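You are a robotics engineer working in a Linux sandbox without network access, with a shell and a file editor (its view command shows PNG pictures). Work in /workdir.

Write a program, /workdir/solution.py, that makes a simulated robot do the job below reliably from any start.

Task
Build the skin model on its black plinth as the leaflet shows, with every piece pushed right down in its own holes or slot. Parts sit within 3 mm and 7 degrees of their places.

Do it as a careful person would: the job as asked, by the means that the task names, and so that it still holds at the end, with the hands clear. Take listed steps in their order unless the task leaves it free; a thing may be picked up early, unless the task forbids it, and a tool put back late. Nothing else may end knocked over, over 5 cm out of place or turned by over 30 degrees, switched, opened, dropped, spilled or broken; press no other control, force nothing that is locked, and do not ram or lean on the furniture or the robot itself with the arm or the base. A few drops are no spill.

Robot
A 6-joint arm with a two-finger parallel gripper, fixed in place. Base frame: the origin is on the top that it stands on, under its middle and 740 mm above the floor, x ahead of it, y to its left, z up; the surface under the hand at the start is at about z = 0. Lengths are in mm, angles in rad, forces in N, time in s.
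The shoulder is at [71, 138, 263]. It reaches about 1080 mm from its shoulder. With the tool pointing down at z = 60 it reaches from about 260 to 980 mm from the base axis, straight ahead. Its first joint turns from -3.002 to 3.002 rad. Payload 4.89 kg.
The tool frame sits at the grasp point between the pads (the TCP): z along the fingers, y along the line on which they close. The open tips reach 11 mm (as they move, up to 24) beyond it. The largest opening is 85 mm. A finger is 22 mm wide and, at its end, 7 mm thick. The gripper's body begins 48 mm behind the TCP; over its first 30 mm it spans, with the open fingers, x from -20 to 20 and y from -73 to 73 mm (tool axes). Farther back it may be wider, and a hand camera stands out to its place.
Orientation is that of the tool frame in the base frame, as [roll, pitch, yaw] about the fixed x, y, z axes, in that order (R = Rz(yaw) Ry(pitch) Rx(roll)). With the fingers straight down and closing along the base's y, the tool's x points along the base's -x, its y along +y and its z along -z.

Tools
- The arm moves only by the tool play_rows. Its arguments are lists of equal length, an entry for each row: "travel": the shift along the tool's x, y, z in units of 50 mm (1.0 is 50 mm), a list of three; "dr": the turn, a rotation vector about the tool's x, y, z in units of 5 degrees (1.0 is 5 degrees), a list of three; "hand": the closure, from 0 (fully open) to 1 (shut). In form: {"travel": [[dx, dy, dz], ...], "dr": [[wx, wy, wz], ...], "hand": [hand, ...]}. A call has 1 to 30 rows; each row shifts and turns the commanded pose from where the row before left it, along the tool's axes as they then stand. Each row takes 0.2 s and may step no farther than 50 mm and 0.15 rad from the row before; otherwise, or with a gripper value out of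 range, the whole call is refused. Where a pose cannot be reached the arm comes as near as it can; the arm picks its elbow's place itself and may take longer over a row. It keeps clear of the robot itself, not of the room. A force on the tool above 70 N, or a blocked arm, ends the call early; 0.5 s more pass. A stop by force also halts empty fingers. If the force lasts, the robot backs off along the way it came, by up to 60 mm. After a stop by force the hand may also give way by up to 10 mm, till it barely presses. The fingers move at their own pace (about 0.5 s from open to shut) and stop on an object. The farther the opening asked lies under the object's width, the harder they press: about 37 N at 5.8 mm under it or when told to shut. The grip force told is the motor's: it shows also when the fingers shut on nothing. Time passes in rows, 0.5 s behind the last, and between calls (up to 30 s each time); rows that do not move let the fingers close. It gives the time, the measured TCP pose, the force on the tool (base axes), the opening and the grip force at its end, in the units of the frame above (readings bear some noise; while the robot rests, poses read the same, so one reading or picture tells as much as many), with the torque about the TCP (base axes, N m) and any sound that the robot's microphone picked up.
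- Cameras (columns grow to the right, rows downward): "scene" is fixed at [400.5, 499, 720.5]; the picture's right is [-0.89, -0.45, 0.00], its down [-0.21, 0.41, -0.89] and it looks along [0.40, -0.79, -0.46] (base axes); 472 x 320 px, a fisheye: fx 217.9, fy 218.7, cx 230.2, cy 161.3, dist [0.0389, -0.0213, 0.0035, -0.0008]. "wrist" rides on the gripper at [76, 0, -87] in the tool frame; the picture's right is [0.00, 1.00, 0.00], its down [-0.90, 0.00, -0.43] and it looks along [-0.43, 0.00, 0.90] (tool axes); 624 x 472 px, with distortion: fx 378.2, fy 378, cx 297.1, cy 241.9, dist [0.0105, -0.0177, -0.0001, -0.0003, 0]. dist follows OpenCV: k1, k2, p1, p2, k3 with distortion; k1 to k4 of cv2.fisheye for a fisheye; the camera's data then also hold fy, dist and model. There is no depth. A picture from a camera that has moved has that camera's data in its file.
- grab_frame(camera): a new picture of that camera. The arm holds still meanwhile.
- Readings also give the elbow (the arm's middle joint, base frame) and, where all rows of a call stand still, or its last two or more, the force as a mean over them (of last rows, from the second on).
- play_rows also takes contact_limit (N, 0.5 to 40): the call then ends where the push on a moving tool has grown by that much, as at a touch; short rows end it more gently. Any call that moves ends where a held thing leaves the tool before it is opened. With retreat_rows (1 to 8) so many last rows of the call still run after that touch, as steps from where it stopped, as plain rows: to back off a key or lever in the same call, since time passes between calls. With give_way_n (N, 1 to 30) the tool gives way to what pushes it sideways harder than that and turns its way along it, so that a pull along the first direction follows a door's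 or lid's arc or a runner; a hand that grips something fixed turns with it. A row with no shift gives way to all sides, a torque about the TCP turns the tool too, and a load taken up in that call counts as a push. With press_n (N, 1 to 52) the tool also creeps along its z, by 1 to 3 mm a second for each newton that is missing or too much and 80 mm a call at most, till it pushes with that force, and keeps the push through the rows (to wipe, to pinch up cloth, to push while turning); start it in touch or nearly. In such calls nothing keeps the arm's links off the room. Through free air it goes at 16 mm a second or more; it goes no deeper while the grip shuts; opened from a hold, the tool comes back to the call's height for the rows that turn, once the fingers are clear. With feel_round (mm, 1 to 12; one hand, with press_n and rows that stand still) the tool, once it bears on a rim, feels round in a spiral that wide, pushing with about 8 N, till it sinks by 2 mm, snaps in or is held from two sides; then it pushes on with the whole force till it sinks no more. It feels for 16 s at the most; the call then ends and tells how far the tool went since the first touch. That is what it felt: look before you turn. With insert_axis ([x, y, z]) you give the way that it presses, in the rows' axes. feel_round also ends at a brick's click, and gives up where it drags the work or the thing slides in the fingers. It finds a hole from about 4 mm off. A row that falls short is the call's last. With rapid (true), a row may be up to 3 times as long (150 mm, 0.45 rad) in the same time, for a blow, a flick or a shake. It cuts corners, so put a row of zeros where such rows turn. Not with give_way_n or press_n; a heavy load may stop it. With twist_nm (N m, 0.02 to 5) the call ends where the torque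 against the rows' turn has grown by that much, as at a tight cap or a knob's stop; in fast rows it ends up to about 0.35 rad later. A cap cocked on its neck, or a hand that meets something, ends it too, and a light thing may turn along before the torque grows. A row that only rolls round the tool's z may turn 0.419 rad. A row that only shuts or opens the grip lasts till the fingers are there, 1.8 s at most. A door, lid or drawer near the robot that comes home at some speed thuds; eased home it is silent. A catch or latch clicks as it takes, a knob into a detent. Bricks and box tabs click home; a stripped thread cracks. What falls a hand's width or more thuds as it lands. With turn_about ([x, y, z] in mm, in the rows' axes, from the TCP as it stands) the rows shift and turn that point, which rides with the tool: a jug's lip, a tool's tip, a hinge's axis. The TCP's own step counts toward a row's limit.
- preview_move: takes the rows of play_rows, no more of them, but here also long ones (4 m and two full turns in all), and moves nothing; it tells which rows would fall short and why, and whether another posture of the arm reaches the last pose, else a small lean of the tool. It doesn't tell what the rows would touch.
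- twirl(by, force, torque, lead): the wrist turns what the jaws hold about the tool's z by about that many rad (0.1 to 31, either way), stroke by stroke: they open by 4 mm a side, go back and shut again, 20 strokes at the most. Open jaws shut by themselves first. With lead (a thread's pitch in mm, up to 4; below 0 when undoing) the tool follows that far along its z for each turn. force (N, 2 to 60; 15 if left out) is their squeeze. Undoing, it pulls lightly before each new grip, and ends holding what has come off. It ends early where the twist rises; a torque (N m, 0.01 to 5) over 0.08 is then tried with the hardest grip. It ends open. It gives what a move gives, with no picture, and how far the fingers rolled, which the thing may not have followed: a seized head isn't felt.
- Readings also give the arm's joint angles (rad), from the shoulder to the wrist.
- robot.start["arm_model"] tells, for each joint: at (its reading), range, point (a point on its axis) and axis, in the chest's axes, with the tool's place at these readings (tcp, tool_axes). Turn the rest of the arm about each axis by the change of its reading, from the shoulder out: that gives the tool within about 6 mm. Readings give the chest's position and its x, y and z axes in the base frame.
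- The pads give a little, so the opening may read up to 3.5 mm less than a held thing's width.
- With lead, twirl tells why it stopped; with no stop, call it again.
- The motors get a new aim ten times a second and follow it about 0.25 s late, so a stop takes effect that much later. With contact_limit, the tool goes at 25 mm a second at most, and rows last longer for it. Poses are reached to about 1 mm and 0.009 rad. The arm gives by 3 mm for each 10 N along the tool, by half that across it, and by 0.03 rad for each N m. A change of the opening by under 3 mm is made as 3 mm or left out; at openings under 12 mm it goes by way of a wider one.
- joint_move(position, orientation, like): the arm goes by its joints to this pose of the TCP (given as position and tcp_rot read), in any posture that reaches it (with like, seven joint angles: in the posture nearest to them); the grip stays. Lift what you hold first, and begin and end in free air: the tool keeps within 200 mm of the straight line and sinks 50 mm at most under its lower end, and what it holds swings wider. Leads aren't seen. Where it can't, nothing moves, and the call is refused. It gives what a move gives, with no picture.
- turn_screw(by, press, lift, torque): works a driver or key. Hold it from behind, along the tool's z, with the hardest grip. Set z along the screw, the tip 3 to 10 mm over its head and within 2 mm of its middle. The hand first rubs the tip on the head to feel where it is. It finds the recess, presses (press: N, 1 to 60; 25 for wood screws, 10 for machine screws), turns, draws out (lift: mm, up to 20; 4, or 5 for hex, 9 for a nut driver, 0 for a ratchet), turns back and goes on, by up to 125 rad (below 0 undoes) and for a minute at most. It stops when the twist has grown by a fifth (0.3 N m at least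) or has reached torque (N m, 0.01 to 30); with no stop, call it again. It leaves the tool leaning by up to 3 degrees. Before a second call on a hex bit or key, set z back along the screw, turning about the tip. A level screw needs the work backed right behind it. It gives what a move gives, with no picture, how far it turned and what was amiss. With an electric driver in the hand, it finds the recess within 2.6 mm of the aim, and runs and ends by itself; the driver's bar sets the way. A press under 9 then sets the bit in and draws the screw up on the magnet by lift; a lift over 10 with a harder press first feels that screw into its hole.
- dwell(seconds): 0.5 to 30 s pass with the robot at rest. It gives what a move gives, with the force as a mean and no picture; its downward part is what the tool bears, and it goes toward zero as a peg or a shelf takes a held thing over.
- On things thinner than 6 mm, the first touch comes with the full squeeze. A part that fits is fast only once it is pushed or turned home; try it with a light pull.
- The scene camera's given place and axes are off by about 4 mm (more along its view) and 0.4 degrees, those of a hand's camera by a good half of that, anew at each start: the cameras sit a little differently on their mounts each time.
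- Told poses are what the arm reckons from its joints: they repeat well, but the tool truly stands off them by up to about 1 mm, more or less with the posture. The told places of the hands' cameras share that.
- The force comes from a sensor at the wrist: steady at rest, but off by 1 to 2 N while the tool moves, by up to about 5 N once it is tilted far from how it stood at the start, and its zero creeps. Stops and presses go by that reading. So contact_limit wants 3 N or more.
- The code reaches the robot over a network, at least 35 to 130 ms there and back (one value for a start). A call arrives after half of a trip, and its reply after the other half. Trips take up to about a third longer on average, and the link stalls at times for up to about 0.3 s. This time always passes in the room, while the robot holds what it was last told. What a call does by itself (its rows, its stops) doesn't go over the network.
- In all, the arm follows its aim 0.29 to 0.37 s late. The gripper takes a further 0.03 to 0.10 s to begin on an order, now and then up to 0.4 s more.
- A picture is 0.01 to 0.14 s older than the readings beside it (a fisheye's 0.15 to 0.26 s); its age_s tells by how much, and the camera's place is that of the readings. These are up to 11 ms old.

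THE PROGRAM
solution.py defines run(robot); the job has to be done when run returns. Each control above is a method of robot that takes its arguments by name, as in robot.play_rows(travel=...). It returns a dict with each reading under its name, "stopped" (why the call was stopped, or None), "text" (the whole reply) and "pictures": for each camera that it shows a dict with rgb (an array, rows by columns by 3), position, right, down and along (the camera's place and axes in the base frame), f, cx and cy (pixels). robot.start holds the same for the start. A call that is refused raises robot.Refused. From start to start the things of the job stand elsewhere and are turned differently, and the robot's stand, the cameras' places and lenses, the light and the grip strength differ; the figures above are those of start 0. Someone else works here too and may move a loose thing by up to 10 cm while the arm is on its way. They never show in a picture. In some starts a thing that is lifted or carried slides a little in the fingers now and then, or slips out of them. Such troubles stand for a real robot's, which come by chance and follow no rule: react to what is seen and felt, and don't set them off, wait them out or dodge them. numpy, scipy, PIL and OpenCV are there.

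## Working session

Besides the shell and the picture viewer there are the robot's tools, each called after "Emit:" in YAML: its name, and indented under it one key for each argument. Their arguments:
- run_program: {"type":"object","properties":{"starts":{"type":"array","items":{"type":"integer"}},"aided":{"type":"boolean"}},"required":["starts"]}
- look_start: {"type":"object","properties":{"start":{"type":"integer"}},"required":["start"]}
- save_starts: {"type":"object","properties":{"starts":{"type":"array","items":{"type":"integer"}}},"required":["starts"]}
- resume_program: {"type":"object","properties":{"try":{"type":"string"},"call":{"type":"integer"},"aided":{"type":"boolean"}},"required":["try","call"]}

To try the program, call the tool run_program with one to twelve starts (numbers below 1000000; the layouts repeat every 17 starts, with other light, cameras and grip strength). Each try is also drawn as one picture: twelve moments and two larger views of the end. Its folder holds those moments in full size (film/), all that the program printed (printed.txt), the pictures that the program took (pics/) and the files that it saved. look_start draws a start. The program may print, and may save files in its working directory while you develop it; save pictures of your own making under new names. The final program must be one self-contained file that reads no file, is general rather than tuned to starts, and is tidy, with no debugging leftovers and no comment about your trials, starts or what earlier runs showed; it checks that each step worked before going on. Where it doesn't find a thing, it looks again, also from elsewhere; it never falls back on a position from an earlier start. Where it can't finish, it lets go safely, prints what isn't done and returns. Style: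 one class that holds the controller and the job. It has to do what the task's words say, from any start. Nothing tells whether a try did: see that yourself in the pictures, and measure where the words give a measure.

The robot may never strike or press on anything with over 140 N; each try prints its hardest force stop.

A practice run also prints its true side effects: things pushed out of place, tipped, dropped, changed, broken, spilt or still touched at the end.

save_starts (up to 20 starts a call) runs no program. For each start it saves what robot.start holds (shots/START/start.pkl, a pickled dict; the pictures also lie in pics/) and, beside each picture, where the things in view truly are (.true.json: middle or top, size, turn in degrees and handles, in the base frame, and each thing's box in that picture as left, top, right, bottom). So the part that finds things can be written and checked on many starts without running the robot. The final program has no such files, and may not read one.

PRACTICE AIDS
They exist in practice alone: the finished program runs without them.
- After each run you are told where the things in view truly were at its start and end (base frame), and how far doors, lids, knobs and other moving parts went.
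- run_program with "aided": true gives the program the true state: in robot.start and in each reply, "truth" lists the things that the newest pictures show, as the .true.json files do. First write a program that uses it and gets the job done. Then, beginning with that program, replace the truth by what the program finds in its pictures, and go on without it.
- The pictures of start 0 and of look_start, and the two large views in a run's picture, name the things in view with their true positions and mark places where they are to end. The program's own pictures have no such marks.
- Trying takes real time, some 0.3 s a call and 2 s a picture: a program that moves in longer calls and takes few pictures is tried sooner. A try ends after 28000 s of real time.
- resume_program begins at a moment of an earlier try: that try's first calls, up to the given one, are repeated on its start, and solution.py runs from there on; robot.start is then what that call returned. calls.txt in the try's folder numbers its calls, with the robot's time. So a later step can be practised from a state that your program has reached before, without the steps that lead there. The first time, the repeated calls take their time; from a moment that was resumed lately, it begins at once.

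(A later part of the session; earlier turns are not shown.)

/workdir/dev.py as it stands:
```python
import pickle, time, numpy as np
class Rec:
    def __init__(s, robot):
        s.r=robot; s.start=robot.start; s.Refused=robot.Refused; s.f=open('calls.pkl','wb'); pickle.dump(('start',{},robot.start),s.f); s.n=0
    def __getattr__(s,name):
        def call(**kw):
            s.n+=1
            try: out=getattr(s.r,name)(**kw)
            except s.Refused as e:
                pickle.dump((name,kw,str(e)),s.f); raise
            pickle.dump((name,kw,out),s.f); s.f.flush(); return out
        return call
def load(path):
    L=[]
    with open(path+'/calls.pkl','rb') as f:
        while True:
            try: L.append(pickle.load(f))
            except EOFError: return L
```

```bash
cd /workdir && cat src/e_planning.py
```

```text
# ---------------------------------------------------------------- planning
# A room holds the solids to keep clear of, the span that the base may turn in, the fingers' gap,
# and the points of the load in the tool frame.

TABLE = box(0, 0, -100, 0, 4000, 4000)
STAND = [box(0, -40, 66, 102, 310, 350), rod(0, 0, 0, 66, 125)]
COLUMN = rod(ROOT[0], ROOT[1], 100, 340, 80)
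PLAY = 6.0
TRAVEL_HEIGHT = 150.0


def grasps_of(form):
    """Tool poses in a thing's own frame, with the width that each grips and its cost."""
    tools, widths, costs = [], [], []
    for style in form.grips:
        centres, radii = hand_spheres(style.width + 1)
        for (x, z), tilt, depth, shift in style.ways:
            axes = turn(Y, tilt) @ DOWN
            tip = np.array([x, 0, z]) + axes @ (shift, 0, depth)
            local = (style.contact - tip) @ axes
            touched = local[(np.abs(local[:, 0]) <= 9.5) & (local[:, 2] <= -1.5) & (local[:, 2] >= -34)]
            firmness = np.sqrt(touched.var(0).sum()) if len(touched) > 3 else 0.0
            tool = style.frame @ pose(tip - tip_reach(style.width) * axes[:, 2], axes)
            if firmness > 1.1 and clearance(carry(tool, centres), radii, form.solids, 1.0).min() > 0:
                tools.append(tool)
                widths.append(style.width)
                costs.append(style.cost + 6 / firmness + (touched[:, 0].mean() / 8) ** 2)
    return Record(tools=np.array(tools), widths=np.array(widths, float), costs=np.array(costs))


def base_span(points, base):
    """The span round a base angle in which the shoulder's housing keeps clear of some points."""
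    angles = np.linspace(JOINT_LOW[0], JOINT_HIGH[0], 291)
    local = (points - ROOT) @ Rotation.from_rotvec(angles[:, None] * Z).as_matrix()
    blocked = angles[clearance(local, 0, [SHOULDER]).min(1) < 7]
    free = np.setdiff1d(angles, blocked)
    inside = free[np.abs(free - base).argmin()]
    low, high = blocked[blocked < inside].max(initial=-np.pi), blocked[blocked > inside].min(initial=np.pi)
    return min(low, base - 0.01), max(high, base + 0.01)


def margins(tools, room):
    """Free distance round the finger tips, the rest of the hand with its load, and the arm's links."""
    joints, reached = joints_for(tools)
    reached &= (joints[:, 0] > room.span[0]) & (joints[:, 0] < room.span[1])
    result = np.full((3, len(tools)), -np.inf)
    if reached.any():
        centres, radii = hand_spheres(room.gap)
        tips = centres[:, 2] > -22
        body, sizes = np.vstack([centres[~tips], room.load]), np.r_[radii[~tips], np.zeros(len(room.load))]
        tools, solids = tools[reached], room.solids + [COLUMN]
        result[:, reached] = [clearance(carry(tools, centres[tips]), radii[tips], solids, 16.0).min(-1),
                              clearance(carry(tools, body), sizes, solids, 20.0).min(-1),
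                              clearance(*arm_at(joints[reached])[1:], room.solids, 30.0).min(-1)]
    return result


def shortfall(margin, least, wanted):
    """A cost that is zero where there is the wanted margin, one at the least, and infinite below."""
    return np.where(margin < least, np.inf, (np.maximum(wanted - margin, 0) / (wanted - least)) ** 2)


def lean_cost(tools):
    lean = angle_between(tools[..., :3, 2], -Z)
    return np.where(lean > 72, np.inf, (lean / 40) ** 2)


def strain(tools, room):
    """How awkward each tool pose is; infinite where it is out of reach or something is in the way."""
    joints = joints_for(tools)[0]
    tips, body, links = margins(tools, room)
    spare = np.minimum(joints - JOINT_LOW, JOINT_HIGH - joints).min(-1)
    spare = np.minimum(spare, 3 * np.minimum(joints[:, 0] - room.span[0], room.span[1] - joints[:, 0]))
    return (4 * shortfall(tips, 0.2, 3.5) + 4 * shortfall(body, 2, 14) + 4 * shortfall(links, 6, 30)
            + 2 * shortfall(spare, 0.04, 0.4))


def end_costs(tools, rises, room):
    """Cost of each tool pose as one end of a transfer, which the hand reaches and leaves vertically."""
    cost = lean_cost(tools) + (angle_between(tools[:, :3, :3] @ unit(CAMERA_PLACE - 30 * Z), Z) / 75) ** 4
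    worst = np.zeros(len(tools))
    for rise in rises:
        left = np.isfinite(cost + worst)
        worst[left] = np.maximum(worst[left], strain(moved(tools[left], rise * Z), room))
    return cost + worst


def plan_transfer(form, grasps, source, target, room, limit=np.inf):
    """The best grasp, as a tool pose in the thing's frame for each end, to take it from source to target."""
    spins = np.array([flat(0, 0, 0, 360 * k / form.symmetry) for k in range(form.symmetry)])
    spun = spins @ grasps.tools[:, None]
    ends = [(source @ spun, (0, 20, 60)), (target @ spun, (0, form.entry / 2, form.entry + 25))]
    bound = grasps.costs + sum(lean_cost(tools).min(1) for tools, _ in ends)
    best, batch = None, max(10, 240 // form.symmetry)
    for width in np.unique(grasps.widths):
        opened = Record(**vars(room) | {"gap": width + PLAY})
        order = [k for k in np.argsort(bound) if grasps.widths[k] == width]
        for first in range(0, len(order), batch):
            chosen, costs = np.array(order[first:first + batch]), []
            chosen = chosen[bound[chosen] < limit - 0.3]
            for tools, rises in ends:
                costs.append(end_costs(tools[chosen].reshape(-1, 4, 4), rises, opened).reshape(-1, form.symmetry))
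                possible = np.isfinite(costs[-1]).any(1)
                chosen, costs = chosen[possible], [cost[possible] for cost in costs]
            totals = grasps.costs[chosen] + costs[0].min(1) + costs[1].min(1)
            if totals.min(initial=np.inf) < limit:
                k, limit = totals.argmin(), totals.min()
                best = Record(cost=limit, width=width, pick=spun[chosen[k], costs[0][k].argmin()],
                              place=spun[chosen[k], costs[1][k].argmin()])
    return best


def lowest_point(tool, room):
    centres, radii = hand_spheres(room.gap)
    return min(np.min(carry(tool, centres)[:, 2] - radii), carry(tool, room.load)[:, 2].min(initial=np.inf))


def path_margin(path, room):
    """The least free distance along a path of tool poses."""
    tools = np.array(path)
    if np.abs(np.diff(joints_for(tools)[0], axis=0)).max(initial=0) > 0.5:
        return -np.inf
    return margins(tools, room).min()


def way_up(start, height, room):
    """Poses from start up to where the hand and its load are above a height, and by how much the way is too tight."""
    rise = height - lowest_point(start, room)
    if rise <= 0:
        return [start], 0.0
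    wanted = min(path_margin([start], room) - 1, 8.0)
    pulls = [pull * unit((ROOT - start[:3, 3]) * (1, 1, 0)) for pull in (0, 30, 70, 130, -50)]
    steps = [0 * X] + [turn(Z, yaw) @ X * size for size in (45, 100) for yaw in range(0, 360, 45)]
    best, most = [start], -np.inf
    for step, pull in product(steps, pulls):
        corners_passed = [start, moved(start, step), moved(start, step + pull + rise * Z)]
        margin = path_margin([start] + paced(corners_passed, 15), room)
        if margin > most + 0.5:
            best, most = corners_passed, margin
        if margin >= wanted:
            break
    return best, max(wanted - most, 0.0) if most > min(wanted, 1.5) - 1 else np.inf


def plan_route(start, goal, room):
    """Legs, each a list of poses, that lead up from start, across by the joints and down to goal."""
    best, least = None, np.inf
    for height in TRAVEL_HEIGHT + np.array([0, 50, 120, 220]):
        (up, tight_up), (down, tight_down) = way_up(start, height, room), way_up(goal, height, room)
        first, last = joints_for(np.array([up[-1], down[-1]]))[0]
        count = int(np.max(np.abs(last - first) / (0.025, 0.025, 0.03, 0.045, 0.045, 0.065))) + 2
        across = list(arm_at(np.linspace(first, last, count))[0])
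        margin = path_margin(across, room)
        sag = height - 30 - min(lowest_point(tool, room) for tool in across[::5])
        tight = tight_up + tight_down + max(15 - margin, 0) + max(sag, 0) / 20
        if margin > 2 and tight < least:
            best, least = [[tool] for tool in up[1:]] + [across] + [[tool] for tool in down[-2::-1]], tight
        if least == 0:
            break
    return best


def plan_views(points, distance, slant, current, earlier, blockers, room):
    """Tool poses, best first, from which the wrist camera sees the points, unlike the earlier tool poses."""
    target = points.mean(0)
    leans = [np.eye(3)] + [turn(turn(Z, yaw) @ X, lean) for lean in (18, 36) for yaw in range(0, 360, 45)]
    axes = np.array([lean @ turn(Z, yaw) @ DOWN for lean in leans for yaw in range(0, 360, 24)] * 4)
    ranges = np.repeat([1.0, 1.25, 1.6, 2.0], len(axes) // 4)
    sights = axes @ unit(np.array([-0.25, 0, 1]))
    eyes = target - sights * distance * ranges[:, None]
    tools = np.tile(np.eye(4), (len(axes), 1, 1))
    tools[:, :3, :3], tools[:, :3, 3] = axes, eyes - axes @ CAMERA_PLACE
    joints, usable = joints_for(tools)
    usable &= (tools[:, 2, 3] > 135) & (joints[:, 0] > room.span[0]) & (joints[:, 0] < room.span[1])
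    tools, joints, sights, eyes, ranges = (a[usable] for a in (tools, joints, sights, eyes, ranges))
    cost = 4 * (ranges - 1) + ((angle_between(sights, -Z) - slant) / 20) ** 2
    cost += np.abs(joints - joints_for(current[None])[0]) @ (0.4, 0.4, 0.4, 0.4, 0.4, 0.25)
    for tool in earlier:
        cost += 4 * np.exp(-(angle_between(sights, target - carry(tool, CAMERA_PLACE)) / 32) ** 2)
        cost += np.exp(-(angle_between(tools[:, :3, 0], tool[:3, 0]) / 45) ** 2)
    cost += 8 * (1 - in_sight(eyes[:, None], points[None, ::len(points) // 12 + 1], blockers).mean(1))
    order = np.argsort(cost)[:200]
    cost = cost[order] + 2 * strain(tools[order], room)
    return [tools[order[k]] for k in np.argsort(cost)[:6] if np.isfinite(cost[k])]
```

```bash
cd /workdir && sed -n 1,330p src/f_job.py
```

```text
# ---------------------------------------------------------------- the job

FIXTURES = ["parts tray", "plinth", "layer tray", "leaflet"]
LAYERS = ["fat layer", "dermis layer", "epidermis layer"]
SMALL = [name for name in SEATS if name not in LAYERS]
MATCH = 0.45


class SkinModelBuilder:
    """Drives the arm, keeps track of where everything is, and builds the model.

    A step that does not work out raises RuntimeError; the piece is then looked for and tried again.
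    """

    def __init__(self, robot):
        self.robot = robot
        self.shapes = catalogue()
        self.grasps = {name: grasps_of(form) for name, form in self.shapes.items() if form.grips}
        self.poses, self.since, self.lost, self.built = {}, {}, {}, []
        self.views, self.mount = [], np.eye(4)
        self.held, self.closure = None, 0.0
        self.read(robot.start)
        self.aim = self.tool

    # ------------------------------------------------------------ what is where

    def solids(self, *without):
        return [solid for name, frame in self.poses.items() if name not in without
                for solid in solids_at(self.shapes[name], frame)]

    def span(self, leaflet):
        """The base angles that keep the shoulder off the leaflet, were it at this pose."""
        edge = skin(self.shapes["leaflet"].solids[0], 10.0)
        edge = edge[edge[:, 2] > ROOT[2] - 75]
        return base_span(carry(leaflet, edge), joints_for(self.tool[None])[0][0, 0])

    def room(self, *without):
        guarded = "leaflet" in self.poses
        load = carry(self.held.pose, self.shapes[self.held.name].points) if self.held else np.zeros((0, 3))
        return Record(solids=[TABLE] + STAND + self.solids(*without), gap=round(self.gap), load=load,
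                      span=self.span(self.poses["leaflet"]) if guarded else (-np.pi, np.pi))

    def seat(self, name):
        carrier, place = SEATS[name]
        return self.poses[carrier] @ pose(place)

    def middle(self, name):
        return carry(self.poses[name], self.shapes[name].middle)

    def set_pose(self, name, frame):
        """Notes a thing's pose; the plinth takes along what is built on it."""
        if name == "plinth" and self.built:
            change = frame @ inverse(self.poses[name])
            self.poses.update({piece: change @ self.poses[piece] for piece in self.built})
        self.poses[name] = frame

    def is_seated(self, name):
        form = self.shapes[name]
        miss = inverse(self.seat(name)) @ self.poses[name]
        shift, tilt = carry(miss, form.middle) - form.middle, angle_between(miss[:3, 2], Z)
        period = 360 / form.symmetry
        yaw = abs((heading(miss) + period / 2) % period - period / 2) if form.symmetry <= 2 else 0.0
        return np.linalg.norm(shift[:2]) < 2.2 and abs(shift[2]) < 2.0 and max(tilt, yaw) < 6

    # ------------------------------------------------------------ moving

    def read(self, reply):
        self.tool = pose(reply["position"], Rotation.from_euler("xyz", reply["tcp_rot"]).as_matrix())
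        self.gap = float(reply["finger_gap"])
        self.force = np.array(reply["contact_force"], float)

    def play(self, poses, **options):
        """Sends poses as rows. Gives whether they all ran."""
        for first in range(0, len(poses), 30):
            chunk = poses[first:first + 30]
            rows = [inverse(a) @ b for a, b in zip([self.aim] + chunk, chunk)]
            reply = self.robot.play_rows(travel=[(row[:3, 3] / 50).tolist() for row in rows],
                                         dr=[np.degrees(twist(np.eye(4), row) / 5).tolist() for row in rows],
                                         hand=[self.closure] * len(rows), **options)
            self.read(reply)
            self.aim = self.tool if reply["stopped"] else chunk[-1]
            if self.held and self.closure == 1 and self.gap < 0.4 * self.held.gap:
                self.note_drop()
            if reply["stopped"]:
                return False
        return True

    def note_drop(self):
        name, self.held = self.held.name, None
        self.lost[name] = self.tool[:3, 3] * (1, 1, 0)
        raise RuntimeError(f"the {name} slipped out of the fingers")

    def move(self, legs, step=46.0, **options):
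        """Follows legs of poses, with a short halt after each. Gives whether the arm got there."""
        poses = [self.aim]
        for leg in legs:
            steps = paced(poses[-1:] + leg, step)
            poses += steps + steps[-1:]
        ran = self.play(poses[1:], **options)
        miss = np.linalg.norm(self.aim[:3, 3] - self.tool[:3, 3])
        if miss > 1.8:
            self.aim = self.tool
        return ran and miss < 8

    def travel(self, goal):
        legs = plan_route(self.aim, goal, self.room())
        if legs is None:
            raise RuntimeError("there is no free way for the arm")
        if not self.move(legs):
            raise RuntimeError("the arm was stopped on its way")

    def settle(self, goal):
        """Goes straight to a nearby pose and trims off what the arm misses it by."""
        self.move([[goal]], 12.0)
        for _ in range(3):
            shift, rotation = goal[:3, 3] - self.tool[:3, 3], twist(self.tool, goal)
            if np.linalg.norm(shift[:2]) < 0.55 and np.linalg.norm(rotation) < 0.009:
                break
            self.play([stepped(self.aim, 0.6 * shift, 0.6 * rotation, self.aim[:3, 3])] * 2)

    def rise(self, height):
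        self.move([[moved(self.aim, height * Z)]], 14.0)

    def lower(self, level, limit=5.0):
        """Goes down to a height of the tool, or till something is touched. Gives the height left."""
        depth = max(self.tool[2, 3] - level, 0.5)
        self.play(paced([self.aim, moved(self.aim, -depth * Z)], 4.0), contact_limit=limit)
        return self.tool[2, 3] - level

    def press(self, force, **options):
        """Pushes straight down with a force, then eases off."""
        down = self.aim[:3, :3].T @ -Z
        self.play([self.aim] * 5, press_n=force, insert_axis=down.tolist(), **options)
        self.aim = self.tool
        self.play([moved(self.aim, max(self.force[2], 0) / 2.6 * Z)] * 2)
        self.aim = self.tool

    def set_gap(self, gap):
        self.closure = float(np.clip(1 - gap / OPEN, 0, 1))
        self.play([self.aim] * 2)

    # ------------------------------------------------------------ looking

    def snap(self):
        view = make_view(self.robot.grab_frame(camera="wrist")["pictures"]["wrist"], self.tool, self.gap, self.mount)
        if self.held:
            view.load = solids_at(self.shapes[self.held.name], self.tool @ self.held.pose)
        for old in self.views[:-8]:
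            old.maps.clear()
        view.number = len(self.views)
        self.views.append(view)
        return view

    def look(self, points, distance, slant, count, without=()):
        """Takes pictures of some points from different sides."""
        views = []
        for _ in range(count):
            room = self.room()
            tools = plan_views(points, distance, slant, self.aim, [view.tool for view in views],
                               self.solids(*without), room)
            legs = next(filter(None, (plan_route(self.aim, tool, room) for tool in tools)), None)
            if legs and self.move(legs):
                views.append(self.snap())
        return views

    def best_views(self, name, count):
        """The nearest pictures that show a thing where it lies now."""
        middle = self.middle(name)
        views = [view for view in self.views[self.since[name]:]
                 if np.all(np.abs(project(view, middle) - view.centre) < 0.9 * view.centre)]
        return sorted(views, key=lambda view: np.linalg.norm(view.camera[:3, 3] - middle))[:count]

    def blockers(self, name, frame):
        """The solids that may hide a thing at this pose."""
        if name != "plinth" or not self.built:
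            return self.solids(name)
        change = frame @ inverse(self.poses[name])
        riding = [solid for piece in self.built for solid in solids_at(self.shapes[piece], change @ self.poses[piece])]
        return self.solids(name, *self.built) + riding

    def refit(self, name, frame, views, slack=2.0, reaches=(6, 4, 3, 2, 2)):
        """Fits a thing near a pose; slack is how far off that pose may be."""
        form = self.shapes[name]
        if form.small:
            spread = (slack, slack, slack, 3 * slack, 3 * slack, 0.1 if form.symmetry > 2 else 3 * slack)
        elif name in LAYERS:
            spread = (slack, slack, slack, slack / 2, slack / 2, slack / 2)
        else:
            spread = (slack, slack, 0.5, 0.05, 0.05, slack / 2)
        return fit(form, frame, views, self.blockers(name, frame), spread, reaches, frame[:3, :3])

    def at_rest(self, name, result, views):
        """The same fit with the piece standing or lying squarely, where the pictures bear that out."""
        form, frame = self.shapes[name], result.pose
        tilt = angle_between(frame[:3, 2], Z)
        excess = min((tilt - rest for rest in RESTS.get(form.kind, ())), key=abs, default=90)
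        if abs(excess) > (12 if form.small else 2):
            return result
        frame = stepped(frame, 0, unit(np.cross(frame[:3, 2], Z)) * np.radians(excess), carry(frame, form.middle))
        yaw = 0.1 if form.symmetry > 2 and abs(frame[2, 2]) > 0.9 else 3.0
        square = fit(form, frame, views, self.blockers(name, frame), (2, 2, 2, 0.03, 0.03, yaw), (4, 3, 2, 2))
        return square if square.match > result.match - 0.035 else result

    def oddness(self, name, frame):
        """By how much a piece at this pose would sink into things, float over them or be off balance."""
        form = self.shapes[name]
        points = carry(frame, form.points)
        gaps = clearance(points, 0, [TABLE] + self.solids(name))
        if frame[2, 2] > 0.97 and points[:, 2].min() > 0:
            gaps = np.where(form.points[:, 2] <= form.entry, np.maximum(gaps, 0), gaps)
        support = cv2.convexHull(points[gaps < max(gaps.min(), 0) + 3, :2].astype(np.float32))
        overhang = -cv2.pointPolygonTest(support, carry(frame, form.middle)[:2].tolist(), True)
        return max(abs(gaps.min()) - 2, 0) + np.clip(overhang - 3, 0, 4) / 2

    def starts(self, name, views, centre, radius):
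        """Rough poses at which a thing might be."""
        form = self.shapes[name]
        alike = [other for other in self.poses if other != name and self.shapes[other].colour in (form.colour, "hair")]
        covers = [carry(self.poses[other], self.shapes[other].points) for other in alike if form.small]
        if "leaflet" in self.poses and name != "leaflet":
            covers.append(carry(self.poses["leaflet"], self.shapes["leaflet"].outlines[0].points))
        floors = range(4, 116 if self.built else 40, 8) if form.small else (4, 14, 24) if name in LAYERS else (0,)
        places = spot(form, views, centre, radius, covers, floors, 2 if form.small else 5)
        places = [place for score, place in places if score > max(0.12, 0.6 * places[0][0])]
        if not form.small:
            return [place @ flat(0, 0, 0, yaw) for place in places for yaw in (0, 180)]
        middles = [blob_middle(form, views, place[:3, 3], covers) for place in places]
        frames = [pose(middle - axes @ form.middle, axes) for middle in middles for axes in resting_axes(form)]
        if form.kind in ("hair", "tab") and "parts tray" in self.poses:
            racked = [self.poses["parts tray"] @ pose(p) for p in (HAIR_RACK if form.kind == "hair" else TAB_RACK)]
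            frames += [frame for frame in racked
                       if all(np.linalg.norm(frame[:3, 3] - self.poses[other][:3, 3]) > 12 for other in alike)]
        return frames

    def worth(self, name, result):
        oddness = self.oddness(name, result.pose) if name in SMALL else 0.0
        return result.match * result.seen / (result.seen + 20) - 0.03 * oddness

    def search(self, name, views, centre, radius):
        """Seeks a thing in the pictures, and notes its pose if it is found."""
        worth = partial(self.worth, name)
        rough = [self.refit(name, frame, views, 8.0, (11, 7, 4)) for frame in self.starts(name, views, centre, radius)]
        fine = [self.refit(name, result.pose, views, 5.0) for result in sorted(rough, key=worth)[-6:]]
        best = max((self.at_rest(name, result, views) for result in fine), key=worth, default=None)
        if best is None or worth(best) < 0.36:
            return False
        self.set_pose(name, best.pose)
        self.since[name] = views[0].number
        self.lost.pop(name, None)
        return True

    def confirm(self, name, fresh, slack=2.0):
        """Refines a thing's pose with new pictures. Gives whether they show it there."""
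        alone = self.refit(name, self.poses[name], fresh, slack)
        if alone.seen < 10 or alone.match < MATCH:
            return False
        views = fresh + [view for view in self.best_views(name, 4) if view.number < fresh[0].number][:3]
        joint = self.refit(name, self.poses[name], views, slack)
        if np.dot(joint.matches[:len(fresh)], joint.counts[:len(fresh)]) < 0.8 * alone.match * alone.seen:
            joint, views, self.since[name] = alone, fresh, fresh[0].number
        self.set_pose(name, self.at_rest(name, joint, views).pose)
        return True

    def find(self, name):
        """Seeks a thing anew: first round its last place, then farther and farther over the table."""
        known = name if name in self.poses else "parts tray" if name in SMALL else "plinth"
        centre = self.lost.get(name, self.middle(known) * (1, 1, 0))
        if not self.held:
            self.set_gap(OPEN)
        for offset in [0 * X] + [turn(Z, yaw) @ X * 280 for yaw in range(0, 360, 60)]:
            views = self.look((centre + offset + 20 * Z)[None], 380, 22, 3, [name])
            if views and self.search(name, views, centre + offset, 220):
                return
        raise RuntimeError(f"the {name} is nowhere to be seen")

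    def locate(self, name, count=2):
        """Makes sure of a thing's pose from close by. Gives the pictures."""
        form = self.shapes[name]
        for _ in range(3):
            if name in self.poses and name not in self.lost:
                points = carry(self.poses[name], np.vstack([part.points for part in form.outlines]))
                views = self.look(points, 200 + 0.4 * form.size.max(), 38 if form.small else 25, count, [name])
                if views and self.confirm(name, views, 2.0 if name in SEATS else 4.0):
                    return views
            self.find(name)
        raise RuntimeError(f"the {name} cannot be made out")

    def survey(self):
        """Finds the large things from high up, with the arm's base at rest till the leaflet is known."""
        base = np.degrees(joints_for(self.tool[None])[0][0, 0])
        centre = self.tool[:3, 3]
        self.rise(max(420 - centre[2], 1))
        for count, (yaw, lean) in enumerate(((70, 10), (0, 0), (-70, 10), (-120, 15), (-35, 30), (35, 30), (130, 15))):
            axes = turn(Z, base + yaw) @ turn(Y, -lean) @ DOWN
            self.travel(pose(turn(Z, base) @ (430, 138, 800) + HAND * axes[:, 2], axes))
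            self.snap()
            if count >= 3 and all([name in self.poses or self.search(name, self.views, centre, 700) for name in FIXTURES]):
                return
        raise RuntimeError("the plinth, the trays and the leaflet are not all in sight")

    def calibrate(self, views, names):
        """Learns how the camera sits on the hand from pictures of the same things from several sides."""
        trust = 1 / np.r_[[2.5] * 3, [0.005] * 3]
        for reach in (8, 6, 4, 3, 2, 2, 2):
            blocks = [np.c_[np.diag(trust), np.zeros((6, 6 * len(names)))]]
            values = [-trust * np.r_[self.mount[:3, 3], twist(np.eye(4), self.mount)]]
            for number, name in enumerate(names):
                form, frame = self.shapes[name], self.poses[name]
                level = flat(*frame[:3, 3], heading(frame))
                rows, wanted = prior_equations(form, frame, level, (9, 9, 3, 0.1, 0.1, 5), np.eye(3))
                equations = [(rows, np.zeros((6, 6)), wanted)]
                equations += [edge_equations(view, form, frame, self.solids(name), reach)[:3] for view in views]
                for by_shape, by_camera, wanted in equations:
                    blocks.append(np.c_[by_camera, np.kron(np.eye(len(names))[number], by_shape)])
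                    values.append(wanted)
            steps = np.linalg.lstsq(np.vstack(blocks), np.concatenate(values), rcond=None)[0].reshape(-1, 6)
            self.mount = self.mount @ stepped(np.eye(4), steps[0, :3], steps[0, 3:], np.zeros(3))
            for name, step in zip(names, steps[1:]):
                self.poses[name] = stepped(self.poses[name], step[:3], step[3:], self.middle(name))
            for view in self.views:
                view.camera = view.told @ self.mount
        for view in self.views:
            view.maps.clear()
        for name in FIXTURES:
            self.poses[name] = self.refit(name, self.poses[name], self.best_views(name, 5), 4.0).pose

    def study_layers(self, count):
        views = self.look(carry(self.poses["layer tray"], border(30, 160, 160)), 280, 25, count, LAYERS)
        for name in LAYERS:
            if name not in self.poses:
```

```bash
cd /workdir && sed -n 331,800p src/f_job.py; cat mkdev.sh trailer.py off.py
```

```text
                self.search(name, views, self.middle("layer tray"), 220)
        self.calibrate(self.views, ["plinth"] + [name for name in LAYERS if name in self.poses])

    def study_small_pieces(self):
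        tray = self.poses["parts tray"]
        views = self.look(carry(tray, border(20, 200, 200)), 400, 25, 4, ["parts tray"])
        self.confirm("parts tray", views)
        for name in SMALL[::-1]:
            self.search(name, views, self.middle("parts tray"), 300)

    # ------------------------------------------------------------ handling

    def widest_gap(self, tool, width, room):
        """The widest opening round a thing that leaves the fingers clear of its neighbours."""
        gaps = [width + extra for extra in (16, 12, 9)]
        roomy = [gap for gap in gaps if margins(tool[None], Record(**vars(room) | {"gap": gap, "load": room.load[:0]})).min() > 2.5]
        return max(roomy, default=width + PLAY)

    def grasp(self, name, plan):
        """Closes the fingers on a thing with the planned grasp."""
        tool = self.poses[name] @ plan.pick
        self.set_gap(self.widest_gap(tool, plan.width, self.room(name)))
        self.travel(moved(tool, 45 * Z))
        if not self.confirm(name, [self.snap()]):
            raise RuntimeError(f"the {name} is no longer where it was")
        tool = self.poses[name] @ plan.pick
        self.settle(moved(tool, 30 * Z))
        opening, blocked = self.gap, self.lower(tool[2, 3]) > 2.0
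        if not blocked:
            self.set_gap(0)
        if blocked or not 0.75 * plan.width - 2 < self.gap < plan.width + 3:
            self.set_gap(opening)
            self.rise(45)
            raise RuntimeError(f"the fingers missed the {name}")
        miss = inverse(self.tool) @ self.poses.pop(name) @ plan.pick
        miss = pose(miss[:3, 3] * (1, 0, 1), turn(Y, np.degrees(twist(np.eye(4), miss)[1])))
        self.held = Record(name=name, pose=miss @ inverse(plan.pick), spin=plan.place @ inverse(plan.pick),
                           gap=self.gap, width=plan.width)

    def lift(self):
        """Raises the held piece till it is free of what it stood on or in."""
        room, heights = self.room(), np.arange(8, 73, 4)
        gaps = [clearance(carry(moved(self.tool, height * Z), room.load), 0, room.solids, 10.0).min() for height in heights]
        self.rise(heights[np.argmax(gaps)])

    def tool_for(self, frame):
        """The tool pose that has the held piece at this pose."""
        return frame @ self.held.spin @ inverse(self.held.pose)

    def check_hold(self, view):
        """Finds how the piece sits in the fingers now, in case it has slid."""
        form, frame, axes = self.shapes[self.held.name], view.tool @ self.held.pose, view.tool[:3, :3]
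        view.load = []
        kept = fit(form, frame, [view], [], (0.3, 0.15, 0.3, 0.2, 0.6, 0.2), (3, 2, 2), axes)
        slid = fit(form, frame, [view], [], (3, 0.15, 3, 0.2, 8, 0.2), (16, 10, 6, 4, 3, 2, 2), axes)
        best = slid if slid.match > kept.match + 0.08 else kept
        if best.match > MATCH:
            self.held.pose = inverse(view.tool) @ best.pose
        view.load = solids_at(form, view.tool @ self.held.pose)

    def release(self):
        name, frame = self.held.name, self.tool @ self.held.pose
        self.set_gap(self.widest_gap(self.tool, self.held.width, self.room()))
        self.held, self.poses[name], self.since[name] = None, frame, len(self.views)
        self.rise(45)

    def set_down(self, frame):
        """Lays the held piece down at a pose."""
        self.travel(moved(self.tool_for(frame), 25 * Z))
        self.check_hold(self.snap())
        self.settle(moved(self.tool_for(frame), 10 * Z))
        self.lower(self.tool_for(frame)[2, 3] - 3, 3.5)
        self.release()

    def insert(self):
        """Brings the held piece over its holes, pushes it home and lets go."""
        name = self.held.name
        form, carrier = self.shapes[name], SEATS[name][0]
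        self.travel(moved(self.tool_for(self.seat(name)), (form.entry + 14) * Z))
        for _ in range(4):
            view = self.snap()
            self.check_hold(view)
            if not self.confirm(carrier, [view]):
                self.locate("plinth")
                self.travel(moved(self.tool_for(self.seat(name)), (form.entry + 14) * Z))
                continue
            goal = self.tool_for(self.seat(name))
            self.settle(moved(goal, (form.entry + 5) * Z))
            left = self.lower(goal[2, 3] - 2) - 2
            if left > 2.5:
                self.press(12, feel_round=4)
                left = self.lower(goal[2, 3] - 2) - 2
            if left < 2.5:
                self.press(15)
                self.release()
                return
            self.rise(form.entry + 14 - left)
        raise RuntimeError(f"the {name} does not go into its place")

    def resting_places(self, name):
        """Poses in the layer tray, the roomiest first, in which a piece may be laid down for a new grasp."""
        form, tray = self.shapes[name], self.poses["layer tray"]
        others = self.solids(name, "layer tray") + solids_at(self.shapes["layer tray"], tray)[1:]
        places = []
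        for tilt, yaw in product(RESTS[form.kind][:2], range(0, 360, 45)):
            axes = turn(Z, yaw) @ turn(Y if form.kind == "vessel" else X, tilt)
            foot = -axes @ form.middle * (1, 1, 0) + (4 - (form.points @ axes.T)[:, 2].min()) * Z
            frames = tray @ np.array([pose(foot + point, axes) for point in patch(0, 0, 0, 120, 160, 5, 3)])
            gaps = clearance(carry(frames, form.points), 0, others, 80.0).min(1)
            if gaps.max() > 5:
                places.append(frames[gaps.argmax()])
        return places

    def plan_move(self, name):
        """A grasp that takes a piece to its seat or, failing that, to a resting place from which one does."""
        plan = partial(plan_transfer, self.shapes[name], self.grasps[name], room=self.room(name))
        best, rest = plan(self.poses[name], self.seat(name)), None
        if best is None:
            least = np.inf
            for place in self.resting_places(name):
                first = plan(self.poses[name], place, limit=least - 3)
                second = first and plan(place, self.seat(name), limit=least - first.cost)
                if second:
                    best, rest, least = first, place, first.cost + second.cost
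        if best is None:
            raise RuntimeError(f"the {name} cannot be grasped where it lies")
        return best, rest

    def slide_leaflet(self, target):
        """Takes the leaflet by its top edge and slides it along the table."""
        form = self.shapes["leaflet"]
        self.locate("leaflet")
        source = self.poses["leaflet"]
        plan = plan_transfer(form, self.grasps["leaflet"], source, target, self.room("leaflet"))
        if plan is None:
            raise RuntimeError("the leaflet cannot be grasped")
        tool = source @ plan.pick
        self.set_gap(40)
        self.travel(tool @ pose(-50 * Z))
        if not self.move([[tool]], 5.0, contact_limit=5):
            self.move([[tool @ pose(-50 * Z)]])
            raise RuntimeError("the fingers missed the leaflet")
        self.set_gap(0)
        self.move([[moved(self.aim, (target - source)[:3, 3] * (1, 1, 0))]], 5.0, contact_limit=8)
        self.set_gap(40)
        self.poses["leaflet"], self.since["leaflet"] = self.tool @ inverse(plan.pick), len(self.views)
        self.move([[self.aim @ pose(-50 * Z)]], 15.0)
        self.locate("leaflet")

    def leaflet_aside(self):
        """Where the leaflet should stand to let the shoulder pass, or None if it does so already."""
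        frame, form = self.poses["leaflet"], self.shapes["leaflet"]
        if self.span(frame) == (-np.pi, np.pi):
            return None
        others = STAND + self.solids("leaflet")
        wanted = min(clearance(carry(frame, form.points), 0, others).min() - 1, 15)
        for size, yaw in product(range(10, 170, 10), (0, 180, 15, 165, -15, -165, 30, 150)):
            shift = frame[:3, :3] @ turn(Z, yaw) @ X
            way = np.array([moved(frame, shift * part) for part in np.linspace(0, size + 8, 8)])
            if (self.span(moved(frame, shift * size)) == (-np.pi, np.pi)
                    and clearance(carry(way, form.points), 0, others).min() > wanted):
                return way[-1]
        return None

    # ------------------------------------------------------------ building

    def put_in(self, name):
        """Brings one piece to its seat. Gives whether it is seen to be there."""
        carrier = SEATS[name][0]
        for _ in range(8):
            try:
                if not self.held:
                    views = self.locate(name)
                    if np.linalg.norm(self.poses[name][:3, 3] - self.seat(name)[:3, 3]) < 10:
                        self.confirm(carrier, views)
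                    if self.is_seated(name):
                        self.built.append(name)
                        return True
                    plan, rest = self.plan_move(name)
                    self.grasp(name, plan)
                    self.lift()
                    if rest is not None:
                        self.set_down(rest)
                        continue
                self.insert()
            except RuntimeError as trouble:
                print(f"Trying again: {trouble}.")
        return False

    def build(self):
        self.survey()
        self.study_layers(4)
        self.study_small_pieces()
        home, aside = self.poses["leaflet"], self.leaflet_aside()
        if aside is not None:
            self.slide_leaflet(aside)
        self.study_layers(3)
        self.locate("plinth")
        for name in SEATS:
            if not self.put_in(name):
                print(f"Not done: {name}")
                break
        if aside is not None:
            self.slide_leaflet(home)


def run(robot):
    SkinModelBuilder(robot).build()
cd /workdir; cat src/[a-z]_*.py > skin.py; cat skin.py trailer.py > solution.py; python3 -c "import solution" ; wc -l skin.py


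# ======== DEV
import pickle as _pk, time as _tm, traceback as _tb
np.set_printoptions(suppress=True,linewidth=200,precision=2)
_TT={}; _LOG=None; _T0=_tm.time(); _B=SkinModelBuilder; _R=[None]
def _log(*a):
    print(f"[{getattr(_R[0],'n',0)}]",*a,file=_LOG,flush=True)
def _d(T,form=None):
    p=T[:3,3] if form is None else carry(T,form.middle)
    return f"{np.round(p,1)} yaw {heading(T):.1f} tilt {angle_between(T[:3,2],Z):.1f}"
def _e(A,B):
    D=inverse(A)@B; return f"d{np.round(D[:3,3],2)} r{np.round(np.degrees(twist(np.eye(4),D)),2)}"
class _Rec:
    def __init__(s, robot):
        s.r=robot; s.start=robot.start; s.Refused=robot.Refused; s.f=open('calls.pkl','wb'); _pk.dump(('start',{},robot.start),s.f); s.n=0; s.last=robot.start
    def __getattr__(s,name):
        def call(**kw):
            s.n+=1; t=_tm.time()
            try: out=getattr(s.r,name)(**kw)
            except s.Refused as e:
                _pk.dump((name,kw,str(e)),s.f); raise
            _pk.dump((name,kw,out),s.f); s.f.flush(); _TT[name]=_TT.get(name,0)+_tm.time()-t
            if name=='play_rows':
                s.last=out
                if out['stopped'] or 'press_n' in kw: _log('   rows',{k:v for k,v in kw.items() if k not in('travel','dr','hand','insert_axis')},'z',out['position'][2],'F',out['contact_force'],'gap',out['finger_gap'],'|',out['stopped'],'|',out['text'][:out['text'].find('time_s')][:300].replace('\n',' ') if 'press_n' in kw else '')
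            return out
        return call
def _wrap(name,fmt):
    f=getattr(_B,name,None)
    if f is None: return
    def g(self,*a,**k):
        before=dict(self.poses); held=self.held and Record(**vars(self.held)); t=_tm.time()
        out=f(self,*a,**k)
        try:
            m=fmt(self,a,out,before,held)
            if m is not None: _log(name,m,f'({_tm.time()-t:.0f}s)' if _tm.time()-t>3 else '')
        except Exception as e: _log(name,'fmt',repr(e))
        return out
    setattr(_B,name,g)
_fit=fit; _last=[]
def fit(*a,**k):
    r=_fit(*a,**k); _last.append(r); del _last[:-8]; return r
def _m(k=1): return ' '.join(f"m{np.round(r.matches,2)} n{np.array(r.counts,int)}" for r in _last[-k:])
_wrap('search',lambda s,a,o,b,h:f"{a[0]} {o} {_d(s.poses[a[0]],s.shapes[a[0]]) if o else ''} best {max([r.match for r in _last[-6:]],default=0):.2f}")
_wrap('calibrate',lambda s,a,o,b,h:_e(np.eye(4),s.mount))
_wrap('confirm',lambda s,a,o,b,h:f"{a[0]} {o} v{len(s.views)-1} {_d(s.poses[a[0]],s.shapes[a[0]])} {_e(b[a[0]],s.poses[a[0]])} {_m()}")
_wrap('check_hold',lambda s,a,o,b,h:f"v{len(s.views)-1} gap {s.gap} foot(tool) {np.round(s.held.pose[:3,3]-h.pose[:3,3],2)} rot {np.round(np.degrees(twist(h.pose,s.held.pose)),2)} {_m(2)} slid {np.round((inverse(s.tool)@_last[-1].pose)[:3,3]-h.pose[:3,3],1)} {np.degrees(twist(h.pose,inverse(s.tool)@_last[-1].pose))[1]:.1f}")
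_wrap('settle',lambda s,a,o,b,h:f"{np.round(s.tool[:3,3]-a[0][:3,3],2)} {np.round(np.degrees(twist(a[0],s.tool)),2)}")
_wrap('lower',lambda s,a,o,b,h:f"left {o:.1f} F {s.force}")
_wrap('grasp',lambda s,a,o,b,h:f"{a[0]} gap {s.gap} lean {angle_between(s.tool[:3,2],-Z):.0f} cost {a[1].cost:.1f} tool {_d(a[1].pick)}")
_wrap('release',lambda s,a,o,b,h:f"{h.name} {_e(s.seat(h.name)@h.spin,s.poses[h.name])}")
_wrap('is_seated',lambda s,a,o,b,h:f"{a[0]} {o} v{len(s.views)-1} mid {np.round(carry(inverse(s.seat(a[0]))@s.poses[a[0]],s.shapes[a[0]].middle)-s.shapes[a[0]].middle,1)} tilt {angle_between(s.poses[a[0]][:3,2],Z):.1f} t={_R[0].last['time_s']} real {_tm.time()-_T0:.0f}" if np.linalg.norm(s.poses[a[0]][:3,3]-s.seat(a[0])[:3,3])<30 else None)
_wrap('leaflet_aside',lambda s,a,o,b,h:f"span {np.round(s.span(s.poses['leaflet']),2)} {None if o is None else _e(s.poses['leaflet'],o)}")
def print(*a,_p=print,**k):
    if 'file' not in k: _log('PRINT',*a)
    _p(*a,**k)
def run(robot):
    global _LOG
    _LOG=open('dev.txt','w'); _R[0]=_Rec(robot); b=_B(_R[0])
    try: b.build()
    except Exception: _log(_tb.format_exc()); print(_tb.format_exc()[-400:])
    _log('END real',round(_tm.time()-_T0),'cpu',round(_tm.process_time()),{k:round(v) for k,v in _TT.items()},'robot',_R[0].last['time_s'],_tm.strftime('%H:%M:%S'))
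    _pk.dump(dict(poses=b.poses,mount=b.mount,built=b.built),open('state.pkl','wb'))
    return b
from skin import *
import pickle,time
from PIL import Image
np.set_printoptions(suppress=True,linewidth=200,precision=2)
def tool_of(l): return pose(l['position'],Rotation.from_euler('xyz',l['tcp_rot']).as_matrix())
def views_of(run,mount=np.eye(4)):
    log=pickle.load(open(f'/workdir/runs/{run}/log.pkl','rb'))
    return [make_view(l['pic'],tool_of(l['last']),l['last']['finger_gap'],mount) for l in log],log
def draw(view,items,scale=2,crop=None,size=110,blockers=()):
    im=cv2.resize((255*view.rgb**0.75).astype(np.uint8),None,fx=scale,fy=scale,interpolation=cv2.INTER_CUBIC)
    e=cv2.resize(open_map(view),None,fx=scale,fy=scale); im[(e>.2)&(e<.8)]=(0,120,255)
    for form,T in items:
        P,n,k=edge_points(view,form,T,list(blockers))
        if len(P)<1: continue
        uv=project(view,P); off,ok=edge_offsets(view,form,uv,n,k,2)
        for u,o,g in zip(uv,off,ok): cv2.circle(im,tuple(np.round((u+.5)*scale-.5).astype(int).tolist()),1,(255,255,255) if g and abs(o)<1.4 else (255,0,255),-1)
    if crop is not None:
        c=(project(view,np.array(crop,float))*scale).astype(int); s=size*scale//2
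        im=np.pad(im,((2*s,2*s),(2*s,2*s),(0,0))); c=np.clip(c,-s,[624*scale+s,472*scale+s])+2*s; im=im[c[1]-s:c[1]+s,c[0]-s:c[0]+s]
    return im[::-1,::-1]
def sheet(L,cols,name='/workdir/v/a.png'):
    L=list(L)
    while len(L)%cols: L.append(L[0]*0)
    Image.fromarray(np.vstack([np.hstack(L[i:i+cols]) for i in range(0,len(L),cols)])).save(name)
def desc(form,T): return f"{np.round(carry(T,form.middle),1)} yaw {heading(T):.1f} tilt {angle_between(T[:3,2],Z):.1f}"
import json
def truth_of(s):
    out=[]
    for c in ('scene','wrist'):
        T=json.load(open(f'/workdir/shots/{s}/pics/000_{c}.true.json'))
        T=T if isinstance(T,list) else T['things']
        out+=[t for t in T if not any(o['name']==t['name'] and np.allclose(o['centre'],t['centre'],atol=3) for o in out)]
    return out
import dev
def run_views(run):
    L=dev.load('/workdir/runs/'+run); st=pickle.load(open(f'/workdir/runs/{run}/state.pkl','rb')); V=[]; last=L[0][2]
    for i,(n,kw,o) in enumerate(L):
        if n=='grab_frame':
            if kw['camera']=='wrist':
                v=make_view(o['pictures']['wrist'],tool_of(last),last['finger_gap'],st['mount']); v.call=i; v.truth=o.get('truth'); V.append(v)
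        elif isinstance(o,dict) and 'position' in o: last=o
    return V,st,L
TN={'skin model plinth':'plinth','skin model leaflet':'leaflet','model artery':'artery','model vein':'vein','model mole':'mole','model oil gland':'oil gland','model sweat gland':'sweat gland','model nerve ending':'nerve ending','epidermis name tab':'epidermis tab','dermis name tab':'dermis tab','fat name tab':'fat tab'}
def latest_truth(L,upto=None):
    T={}
    for n,kw,o in L[:upto]:
        if isinstance(o,dict) and o.get('truth') and n in('start','grab_frame'):
            hairs=[t for t in o['truth'] if t['name']=='model hair']
            for t in o['truth']:
                if t['name']!='model hair': T[TN.get(t['name'],t['name'])]=t
            if len(hairs)==3 or 'hairs' not in T: T['hairs']=hairs
    return T
def builder(run,upto=None):
    V,st,L=run_views(run)
    class R: start=L[0][2]
    b=SkinModelBuilder(R); b.views=[v for v in V if upto is None or v.call<=upto]; b.mount=st['mount']; b.poses=st['poses']; b.since={n:0 for n in b.poses}; b.built=st['built']
    return b,L
```

```bash
cd /workdir && ls runs shots start0/pics; cat t11.py cmp.py t10.py; ls runs/011_start1 runs/011_start1/pics | head -60
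```

```text
runs:
002_start1
003_start3
004_start3
005_start3
006_start3
007_start4
008_start1
008_start15
008_start6
008_start8
009_start0
010_start0
011_start1
011_start2
011_start4
011_start5
011_start6
011_start8

shots:
0
1
10
11
12
13
14
15
16
2
3
4
5
6
7
8
9

start0/pics:
000_scene.json
000_scene.png
000_wrist.json
000_wrist.png
from off import *
import sys,os
for run in sys.argv[1:]:
    run=os.path.basename(run); b,L=builder(run); T=latest_truth(L); out=[]; t0=time.time()
    for k,v in enumerate(b.views): v.number=k
    for n in list(b.poses):
        if n not in FIXTURES: del b.poses[n]
    for n in LAYERS: b.search(n,b.views[4:10],b.middle('layer tray'),220)
    for n in SMALL[::-1]: b.search(n,b.views[-4:],b.middle('parts tray'),300)
    for n in SEATS:
        if n not in b.poses: out.append(n+' MISSING'); continue
        m=b.middle(n); t=T.get(n) if 'hair' not in n else min(T['hairs'],key=lambda t:np.linalg.norm(t['centre']-m))
        e=m-t['centre']; tl=angle_between(b.poses[n][:3,2],Z); dy=(heading(b.poses[n])-t['yaw']+180)%360-180
        if np.linalg.norm(e)>2.5 or abs(tl-t['tilt'])>5 or (n in LAYERS and abs(dy)>2): out.append(f"{n} {np.round(e,1)} tilt {tl:.0f}/{t['tilt']} dyaw {dy:.0f}")
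    print(run,round(time.time()-t0),'; '.join(out),flush=True)
from off import *
import sys,glob,os
for run in sys.argv[1:]:
    run=os.path.basename(run); b,L=builder(run); T=latest_truth(L); out=[]
    for n in b.shapes:
        if n not in b.poses: out.append(n+' MISSING'); continue
        m=b.middle(n); t=T.get(n) if 'hair' not in n else min(T['hairs'],key=lambda t:np.linalg.norm(t['centre']-m))
        if t is None: continue
        e=m-t['centre']; tl=angle_between(b.poses[n][:3,2],Z); dy=(heading(b.poses[n])-t['yaw']+180)%360-180
        if n in FIXTURES: e[2]=0
        if np.linalg.norm(e)>(2.5 if n!='leaflet' else 14) or abs(tl-t['tilt'])>5 or (n in LAYERS+['plinth','leaflet'] and abs(dy)>2): out.append(f"{n} {np.round(e,1)} tilt {tl:.0f}/{t['tilt']} dyaw {dy:.0f}")
    print(run,'; '.join(out))
from off import *
import sys,os
for run in sys.argv[1:]:
    run=os.path.basename(run); L=dev.load('runs/'+run); prev={}; out=[]
    for i,(n,kw,o) in enumerate(L):
        if 'joint angles' in o: q=o['joint angles'][0]
        for t in o.get('truth') or []:
            if t['name']=='model hair': continue
            k=t['name']; c=np.array(t['centre'])
            if k not in prev and 'leaflet' in k: out.append(f"first {i} {c} {t['yaw']}")
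            if k in prev and np.linalg.norm(c-prev[k])>2.5: out.append(f"{i} {k} {prev[k]}->{c} {t['yaw']} q={q}")
            prev[k]=c
    print(run,out,'minq',min(o['joint angles'][0] for n,kw,o in L if 'joint angles' in o))
runs/011_start1:
calls.pkl
calls.txt
dev.txt
film
film.png
pics
printed.txt
solution.py
state.pkl

runs/011_start1/pics:
000_scene.json
000_scene.png
000_wrist.json
000_wrist.png
005_wrist.json
005_wrist.png
007_wrist.json
007_wrist.png
010_wrist.json
010_wrist.png
012_wrist.json
012_wrist.png
015_wrist.json
015_wrist.png
018_wrist.json
018_wrist.png
020_wrist.json
020_wrist.png
023_wrist.json
023_wrist.png
025_wrist.json
025_wrist.png
028_wrist.json
028_wrist.png
031_wrist.json
031_wrist.png
034_wrist.json
034_wrist.png
036_wrist.json
036_wrist.png
039_wrist.json
039_wrist.png
```

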